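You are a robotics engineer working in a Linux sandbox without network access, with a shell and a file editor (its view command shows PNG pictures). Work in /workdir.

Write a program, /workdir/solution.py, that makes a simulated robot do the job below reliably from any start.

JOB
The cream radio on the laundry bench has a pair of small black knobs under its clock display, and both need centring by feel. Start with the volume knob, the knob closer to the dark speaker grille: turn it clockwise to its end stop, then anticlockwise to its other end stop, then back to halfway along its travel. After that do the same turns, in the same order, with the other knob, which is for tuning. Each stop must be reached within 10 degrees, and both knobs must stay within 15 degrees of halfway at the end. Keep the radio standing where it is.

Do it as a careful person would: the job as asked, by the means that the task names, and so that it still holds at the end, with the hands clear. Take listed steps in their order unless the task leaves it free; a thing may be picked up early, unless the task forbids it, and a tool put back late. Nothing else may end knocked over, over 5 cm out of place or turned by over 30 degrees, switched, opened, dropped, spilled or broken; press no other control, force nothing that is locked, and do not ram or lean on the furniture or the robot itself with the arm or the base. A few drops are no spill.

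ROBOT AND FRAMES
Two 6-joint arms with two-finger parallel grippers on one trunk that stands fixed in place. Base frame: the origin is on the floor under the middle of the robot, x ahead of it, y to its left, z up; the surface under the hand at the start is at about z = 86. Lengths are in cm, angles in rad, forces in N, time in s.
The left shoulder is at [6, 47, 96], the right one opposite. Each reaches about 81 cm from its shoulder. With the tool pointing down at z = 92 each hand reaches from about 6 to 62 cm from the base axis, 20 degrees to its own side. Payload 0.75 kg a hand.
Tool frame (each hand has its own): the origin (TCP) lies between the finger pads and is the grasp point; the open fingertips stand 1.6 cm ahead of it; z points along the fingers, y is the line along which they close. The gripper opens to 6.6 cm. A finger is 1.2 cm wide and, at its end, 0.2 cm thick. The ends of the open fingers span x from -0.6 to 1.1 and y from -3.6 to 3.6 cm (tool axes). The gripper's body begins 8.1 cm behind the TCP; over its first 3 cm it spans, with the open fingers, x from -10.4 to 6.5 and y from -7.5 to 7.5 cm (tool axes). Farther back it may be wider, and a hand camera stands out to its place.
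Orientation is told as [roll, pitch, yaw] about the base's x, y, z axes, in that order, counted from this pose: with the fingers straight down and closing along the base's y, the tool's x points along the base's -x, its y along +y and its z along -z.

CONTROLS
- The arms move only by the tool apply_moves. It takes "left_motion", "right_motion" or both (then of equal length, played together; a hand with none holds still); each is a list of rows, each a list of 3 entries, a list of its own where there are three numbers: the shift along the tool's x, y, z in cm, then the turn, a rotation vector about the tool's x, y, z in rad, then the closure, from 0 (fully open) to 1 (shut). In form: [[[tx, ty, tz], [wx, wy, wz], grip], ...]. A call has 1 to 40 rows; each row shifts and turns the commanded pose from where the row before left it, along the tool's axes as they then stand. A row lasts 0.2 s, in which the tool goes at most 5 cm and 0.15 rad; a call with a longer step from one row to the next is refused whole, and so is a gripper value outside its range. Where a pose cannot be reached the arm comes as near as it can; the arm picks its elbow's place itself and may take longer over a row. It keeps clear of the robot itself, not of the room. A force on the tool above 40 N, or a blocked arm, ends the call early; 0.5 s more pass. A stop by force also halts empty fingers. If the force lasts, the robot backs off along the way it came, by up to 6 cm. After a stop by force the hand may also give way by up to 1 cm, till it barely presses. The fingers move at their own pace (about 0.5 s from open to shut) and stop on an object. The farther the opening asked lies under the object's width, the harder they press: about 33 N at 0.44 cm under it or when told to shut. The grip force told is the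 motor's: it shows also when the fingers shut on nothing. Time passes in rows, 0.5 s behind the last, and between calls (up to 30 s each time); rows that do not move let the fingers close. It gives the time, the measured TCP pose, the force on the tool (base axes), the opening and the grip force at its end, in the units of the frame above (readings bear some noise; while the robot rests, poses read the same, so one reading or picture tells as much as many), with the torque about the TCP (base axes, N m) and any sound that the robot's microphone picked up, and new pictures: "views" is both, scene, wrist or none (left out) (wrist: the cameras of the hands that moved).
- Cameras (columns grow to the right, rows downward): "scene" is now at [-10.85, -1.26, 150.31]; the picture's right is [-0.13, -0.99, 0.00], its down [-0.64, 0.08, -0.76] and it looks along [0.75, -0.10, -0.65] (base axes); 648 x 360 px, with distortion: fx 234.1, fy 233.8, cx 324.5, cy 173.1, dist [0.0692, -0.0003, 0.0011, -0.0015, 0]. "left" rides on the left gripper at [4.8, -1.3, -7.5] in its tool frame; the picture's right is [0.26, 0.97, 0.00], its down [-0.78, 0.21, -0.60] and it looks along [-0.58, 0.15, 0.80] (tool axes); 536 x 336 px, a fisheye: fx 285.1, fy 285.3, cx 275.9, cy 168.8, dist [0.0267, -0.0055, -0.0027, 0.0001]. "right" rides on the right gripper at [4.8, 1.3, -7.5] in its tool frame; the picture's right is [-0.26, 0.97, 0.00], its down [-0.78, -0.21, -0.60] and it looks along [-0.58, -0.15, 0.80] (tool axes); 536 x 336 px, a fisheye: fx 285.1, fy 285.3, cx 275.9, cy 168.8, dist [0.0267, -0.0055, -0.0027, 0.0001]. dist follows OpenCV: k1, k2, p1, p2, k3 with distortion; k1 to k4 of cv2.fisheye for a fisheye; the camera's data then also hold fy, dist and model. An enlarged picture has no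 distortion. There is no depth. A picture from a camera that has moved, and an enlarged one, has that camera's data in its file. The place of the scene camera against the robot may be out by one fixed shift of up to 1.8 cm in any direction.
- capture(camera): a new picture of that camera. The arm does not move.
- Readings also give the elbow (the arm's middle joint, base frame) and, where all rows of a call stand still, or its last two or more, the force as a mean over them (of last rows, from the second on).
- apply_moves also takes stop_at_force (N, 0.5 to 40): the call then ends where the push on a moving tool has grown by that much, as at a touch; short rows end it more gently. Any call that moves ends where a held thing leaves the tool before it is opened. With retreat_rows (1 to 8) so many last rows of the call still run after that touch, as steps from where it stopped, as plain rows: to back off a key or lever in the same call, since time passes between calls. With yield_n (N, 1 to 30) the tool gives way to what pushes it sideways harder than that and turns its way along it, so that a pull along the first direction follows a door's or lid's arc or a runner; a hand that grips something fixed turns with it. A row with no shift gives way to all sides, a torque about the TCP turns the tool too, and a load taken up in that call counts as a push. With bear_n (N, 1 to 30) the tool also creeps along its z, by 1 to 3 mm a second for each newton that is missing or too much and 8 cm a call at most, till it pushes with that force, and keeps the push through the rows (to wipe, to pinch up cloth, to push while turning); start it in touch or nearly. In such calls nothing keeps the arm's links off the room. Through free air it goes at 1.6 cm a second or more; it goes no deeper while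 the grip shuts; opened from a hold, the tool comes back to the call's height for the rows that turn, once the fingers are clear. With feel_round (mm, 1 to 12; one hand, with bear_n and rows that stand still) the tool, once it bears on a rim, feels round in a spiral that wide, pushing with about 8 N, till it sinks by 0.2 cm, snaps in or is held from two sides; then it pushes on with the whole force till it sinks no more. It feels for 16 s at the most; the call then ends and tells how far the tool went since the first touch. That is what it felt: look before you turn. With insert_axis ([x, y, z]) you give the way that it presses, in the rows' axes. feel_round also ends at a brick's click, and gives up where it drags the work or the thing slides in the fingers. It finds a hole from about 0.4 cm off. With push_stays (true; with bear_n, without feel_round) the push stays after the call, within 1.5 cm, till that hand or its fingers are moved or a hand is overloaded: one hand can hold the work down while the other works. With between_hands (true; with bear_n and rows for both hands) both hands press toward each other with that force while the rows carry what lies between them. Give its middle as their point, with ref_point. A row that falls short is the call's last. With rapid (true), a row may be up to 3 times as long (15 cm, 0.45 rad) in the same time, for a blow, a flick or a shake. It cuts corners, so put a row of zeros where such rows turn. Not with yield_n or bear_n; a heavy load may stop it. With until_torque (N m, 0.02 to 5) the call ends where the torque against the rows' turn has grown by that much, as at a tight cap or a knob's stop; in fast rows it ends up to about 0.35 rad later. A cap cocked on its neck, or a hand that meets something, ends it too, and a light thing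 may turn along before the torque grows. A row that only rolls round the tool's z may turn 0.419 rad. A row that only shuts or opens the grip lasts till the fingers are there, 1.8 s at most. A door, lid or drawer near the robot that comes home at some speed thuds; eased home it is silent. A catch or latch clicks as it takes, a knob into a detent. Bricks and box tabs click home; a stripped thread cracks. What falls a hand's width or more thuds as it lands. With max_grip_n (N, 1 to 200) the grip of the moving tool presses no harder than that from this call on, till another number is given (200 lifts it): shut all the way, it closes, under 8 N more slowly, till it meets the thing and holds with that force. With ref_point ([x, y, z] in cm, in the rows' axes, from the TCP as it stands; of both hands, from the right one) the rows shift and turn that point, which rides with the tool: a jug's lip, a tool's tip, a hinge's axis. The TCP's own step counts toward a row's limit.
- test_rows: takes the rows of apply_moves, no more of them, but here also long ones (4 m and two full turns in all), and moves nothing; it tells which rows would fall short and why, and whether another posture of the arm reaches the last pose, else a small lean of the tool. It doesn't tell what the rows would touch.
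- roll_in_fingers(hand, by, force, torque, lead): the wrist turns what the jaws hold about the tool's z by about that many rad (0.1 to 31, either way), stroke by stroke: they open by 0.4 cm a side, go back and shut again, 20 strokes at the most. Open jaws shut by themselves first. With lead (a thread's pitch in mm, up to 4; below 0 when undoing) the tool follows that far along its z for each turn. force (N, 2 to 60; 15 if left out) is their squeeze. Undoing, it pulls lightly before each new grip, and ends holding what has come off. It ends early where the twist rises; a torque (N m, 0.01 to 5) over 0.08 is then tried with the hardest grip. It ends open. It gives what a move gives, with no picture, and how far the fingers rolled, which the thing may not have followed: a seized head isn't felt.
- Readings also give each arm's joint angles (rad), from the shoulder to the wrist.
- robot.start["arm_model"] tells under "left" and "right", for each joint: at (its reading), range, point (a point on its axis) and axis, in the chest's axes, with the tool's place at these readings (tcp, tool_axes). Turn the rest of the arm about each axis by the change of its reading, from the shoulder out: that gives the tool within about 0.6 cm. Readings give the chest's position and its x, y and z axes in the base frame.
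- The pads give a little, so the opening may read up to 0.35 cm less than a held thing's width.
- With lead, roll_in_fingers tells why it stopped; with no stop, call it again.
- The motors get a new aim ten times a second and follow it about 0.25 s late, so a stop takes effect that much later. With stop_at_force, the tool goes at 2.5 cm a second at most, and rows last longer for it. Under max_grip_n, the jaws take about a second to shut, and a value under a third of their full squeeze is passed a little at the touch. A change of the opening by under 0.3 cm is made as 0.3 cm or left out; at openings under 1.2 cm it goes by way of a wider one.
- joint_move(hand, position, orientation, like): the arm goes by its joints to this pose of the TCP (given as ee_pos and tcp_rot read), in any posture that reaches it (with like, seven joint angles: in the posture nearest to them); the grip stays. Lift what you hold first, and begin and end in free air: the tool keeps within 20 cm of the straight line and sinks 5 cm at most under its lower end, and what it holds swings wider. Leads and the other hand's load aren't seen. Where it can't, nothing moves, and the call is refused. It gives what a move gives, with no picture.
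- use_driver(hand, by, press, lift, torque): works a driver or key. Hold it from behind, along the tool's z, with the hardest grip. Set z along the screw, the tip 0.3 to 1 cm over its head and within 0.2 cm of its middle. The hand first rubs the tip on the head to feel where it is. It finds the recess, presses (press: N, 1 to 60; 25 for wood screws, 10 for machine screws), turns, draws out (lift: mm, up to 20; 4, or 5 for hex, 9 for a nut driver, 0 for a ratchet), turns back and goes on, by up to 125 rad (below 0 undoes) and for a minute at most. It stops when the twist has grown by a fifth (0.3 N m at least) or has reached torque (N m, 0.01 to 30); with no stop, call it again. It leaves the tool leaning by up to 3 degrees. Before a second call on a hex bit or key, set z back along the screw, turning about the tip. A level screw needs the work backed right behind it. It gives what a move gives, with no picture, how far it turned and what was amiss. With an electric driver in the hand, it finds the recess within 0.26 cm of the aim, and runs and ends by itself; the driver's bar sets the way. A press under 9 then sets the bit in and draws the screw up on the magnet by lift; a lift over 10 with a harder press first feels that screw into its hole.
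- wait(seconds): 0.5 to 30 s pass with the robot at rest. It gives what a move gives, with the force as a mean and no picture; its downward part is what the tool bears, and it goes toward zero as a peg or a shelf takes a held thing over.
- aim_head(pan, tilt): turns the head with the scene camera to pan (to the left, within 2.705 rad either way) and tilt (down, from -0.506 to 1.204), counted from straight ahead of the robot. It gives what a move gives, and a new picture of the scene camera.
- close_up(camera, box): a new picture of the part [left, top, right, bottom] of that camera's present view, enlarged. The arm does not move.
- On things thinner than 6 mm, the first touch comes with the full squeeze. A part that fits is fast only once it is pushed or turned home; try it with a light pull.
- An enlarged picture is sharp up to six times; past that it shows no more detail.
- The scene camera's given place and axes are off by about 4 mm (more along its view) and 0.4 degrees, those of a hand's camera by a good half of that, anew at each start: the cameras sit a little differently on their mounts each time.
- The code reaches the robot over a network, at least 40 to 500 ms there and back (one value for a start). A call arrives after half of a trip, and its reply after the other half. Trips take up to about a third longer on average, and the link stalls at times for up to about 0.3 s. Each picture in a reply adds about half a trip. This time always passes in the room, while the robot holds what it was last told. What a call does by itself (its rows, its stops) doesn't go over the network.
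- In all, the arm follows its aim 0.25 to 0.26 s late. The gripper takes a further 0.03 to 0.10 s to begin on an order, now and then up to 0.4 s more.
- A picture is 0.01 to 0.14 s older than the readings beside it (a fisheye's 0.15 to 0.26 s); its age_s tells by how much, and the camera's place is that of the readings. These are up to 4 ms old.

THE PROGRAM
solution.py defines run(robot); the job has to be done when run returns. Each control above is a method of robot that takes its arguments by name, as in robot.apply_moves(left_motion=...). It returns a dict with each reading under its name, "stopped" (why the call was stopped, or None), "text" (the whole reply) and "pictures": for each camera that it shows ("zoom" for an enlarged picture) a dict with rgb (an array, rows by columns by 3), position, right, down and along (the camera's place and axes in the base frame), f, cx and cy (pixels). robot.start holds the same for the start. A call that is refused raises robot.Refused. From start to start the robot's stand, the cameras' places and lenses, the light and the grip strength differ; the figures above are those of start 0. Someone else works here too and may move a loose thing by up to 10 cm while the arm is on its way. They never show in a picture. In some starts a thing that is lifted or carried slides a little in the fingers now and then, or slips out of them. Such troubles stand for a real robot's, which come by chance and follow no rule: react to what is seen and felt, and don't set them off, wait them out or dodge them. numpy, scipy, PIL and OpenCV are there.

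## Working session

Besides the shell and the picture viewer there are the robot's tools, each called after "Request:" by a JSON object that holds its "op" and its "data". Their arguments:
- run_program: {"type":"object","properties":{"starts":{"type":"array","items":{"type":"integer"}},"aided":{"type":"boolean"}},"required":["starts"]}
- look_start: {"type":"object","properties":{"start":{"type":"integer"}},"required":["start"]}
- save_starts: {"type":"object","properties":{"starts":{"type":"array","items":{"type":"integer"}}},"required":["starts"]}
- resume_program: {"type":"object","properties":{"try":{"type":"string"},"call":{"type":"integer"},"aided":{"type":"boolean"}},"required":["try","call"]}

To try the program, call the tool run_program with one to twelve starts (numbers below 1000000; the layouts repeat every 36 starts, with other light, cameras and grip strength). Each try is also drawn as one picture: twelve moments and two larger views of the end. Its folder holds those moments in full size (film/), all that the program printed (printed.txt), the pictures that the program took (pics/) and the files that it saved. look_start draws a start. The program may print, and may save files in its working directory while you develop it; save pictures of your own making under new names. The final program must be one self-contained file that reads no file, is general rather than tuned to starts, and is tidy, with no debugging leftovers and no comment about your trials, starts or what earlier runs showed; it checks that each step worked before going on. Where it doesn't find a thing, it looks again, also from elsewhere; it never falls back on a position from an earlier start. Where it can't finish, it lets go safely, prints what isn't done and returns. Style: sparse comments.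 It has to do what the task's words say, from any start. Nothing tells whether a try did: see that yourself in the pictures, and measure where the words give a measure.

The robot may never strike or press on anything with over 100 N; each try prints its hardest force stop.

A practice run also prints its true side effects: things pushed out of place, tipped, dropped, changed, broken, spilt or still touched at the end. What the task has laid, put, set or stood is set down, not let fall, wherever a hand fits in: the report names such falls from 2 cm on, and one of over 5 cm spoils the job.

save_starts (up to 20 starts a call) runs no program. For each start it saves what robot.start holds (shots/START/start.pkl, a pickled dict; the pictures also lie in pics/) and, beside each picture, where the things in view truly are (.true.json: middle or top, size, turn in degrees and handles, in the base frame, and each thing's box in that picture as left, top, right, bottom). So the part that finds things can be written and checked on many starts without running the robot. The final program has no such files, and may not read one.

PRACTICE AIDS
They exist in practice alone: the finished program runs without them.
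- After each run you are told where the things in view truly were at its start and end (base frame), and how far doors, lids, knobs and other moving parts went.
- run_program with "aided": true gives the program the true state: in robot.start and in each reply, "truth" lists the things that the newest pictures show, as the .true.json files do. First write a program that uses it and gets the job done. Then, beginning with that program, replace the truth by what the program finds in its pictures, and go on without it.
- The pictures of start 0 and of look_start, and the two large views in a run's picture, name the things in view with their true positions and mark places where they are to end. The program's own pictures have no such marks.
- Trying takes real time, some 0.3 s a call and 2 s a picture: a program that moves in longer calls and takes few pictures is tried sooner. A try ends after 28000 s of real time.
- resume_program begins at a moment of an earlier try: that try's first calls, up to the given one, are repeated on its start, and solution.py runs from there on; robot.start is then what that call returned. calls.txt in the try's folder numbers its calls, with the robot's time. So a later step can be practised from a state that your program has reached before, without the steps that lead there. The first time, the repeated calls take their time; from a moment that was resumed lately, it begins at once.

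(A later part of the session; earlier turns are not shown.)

View /workdir/pics/order109.png

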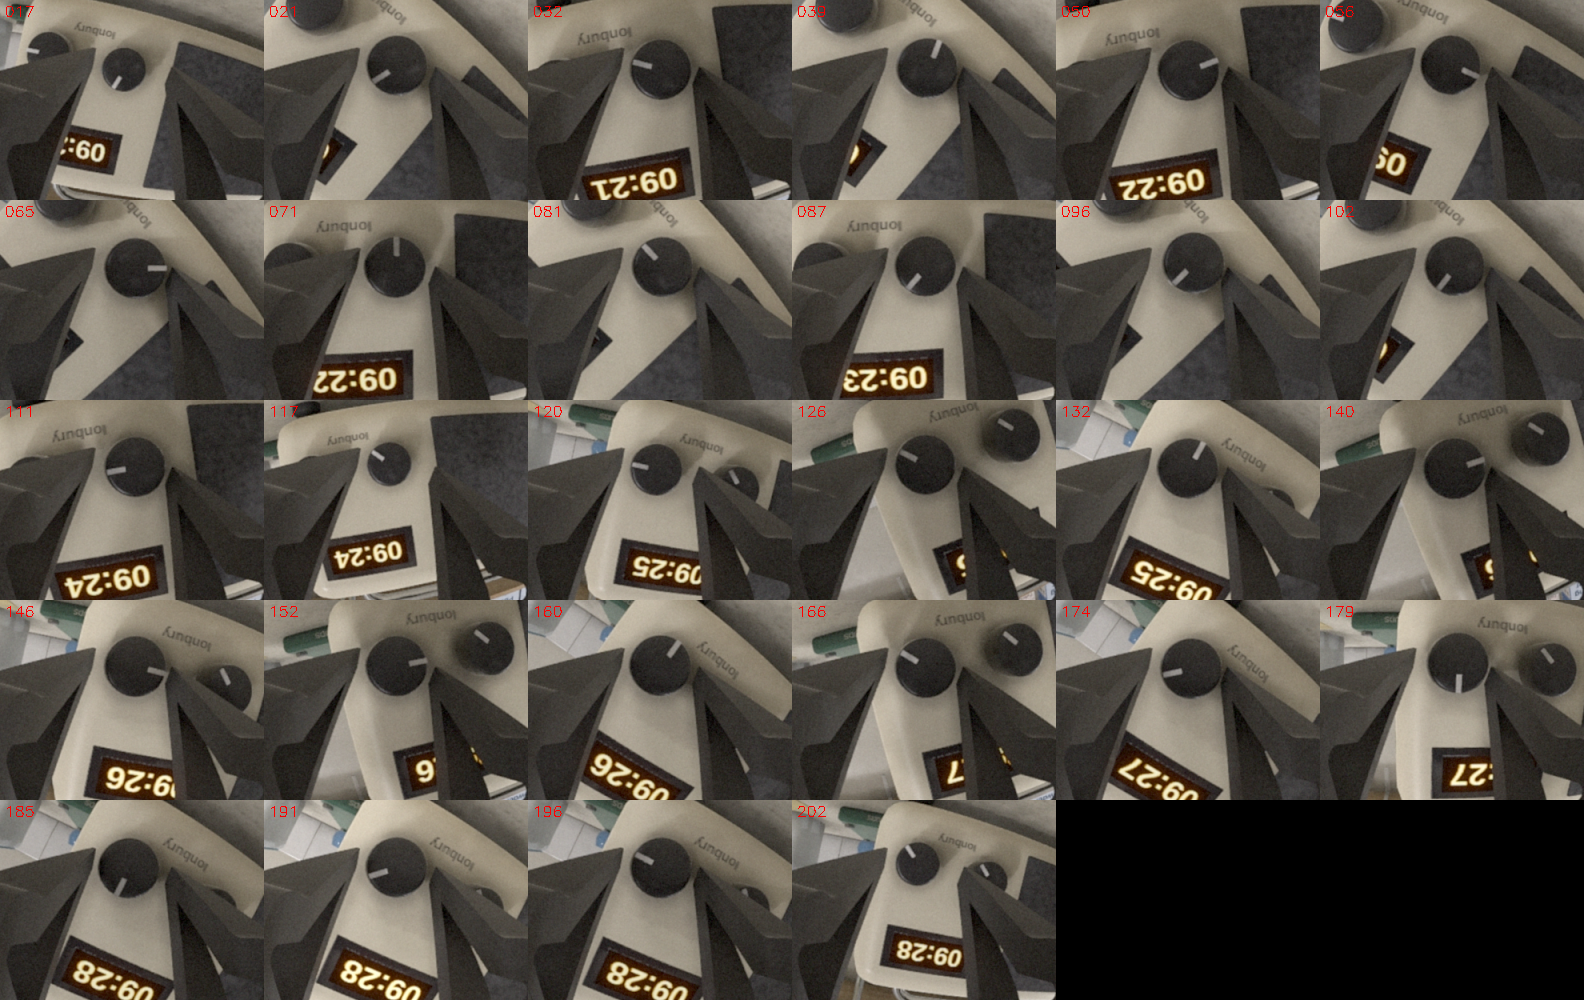

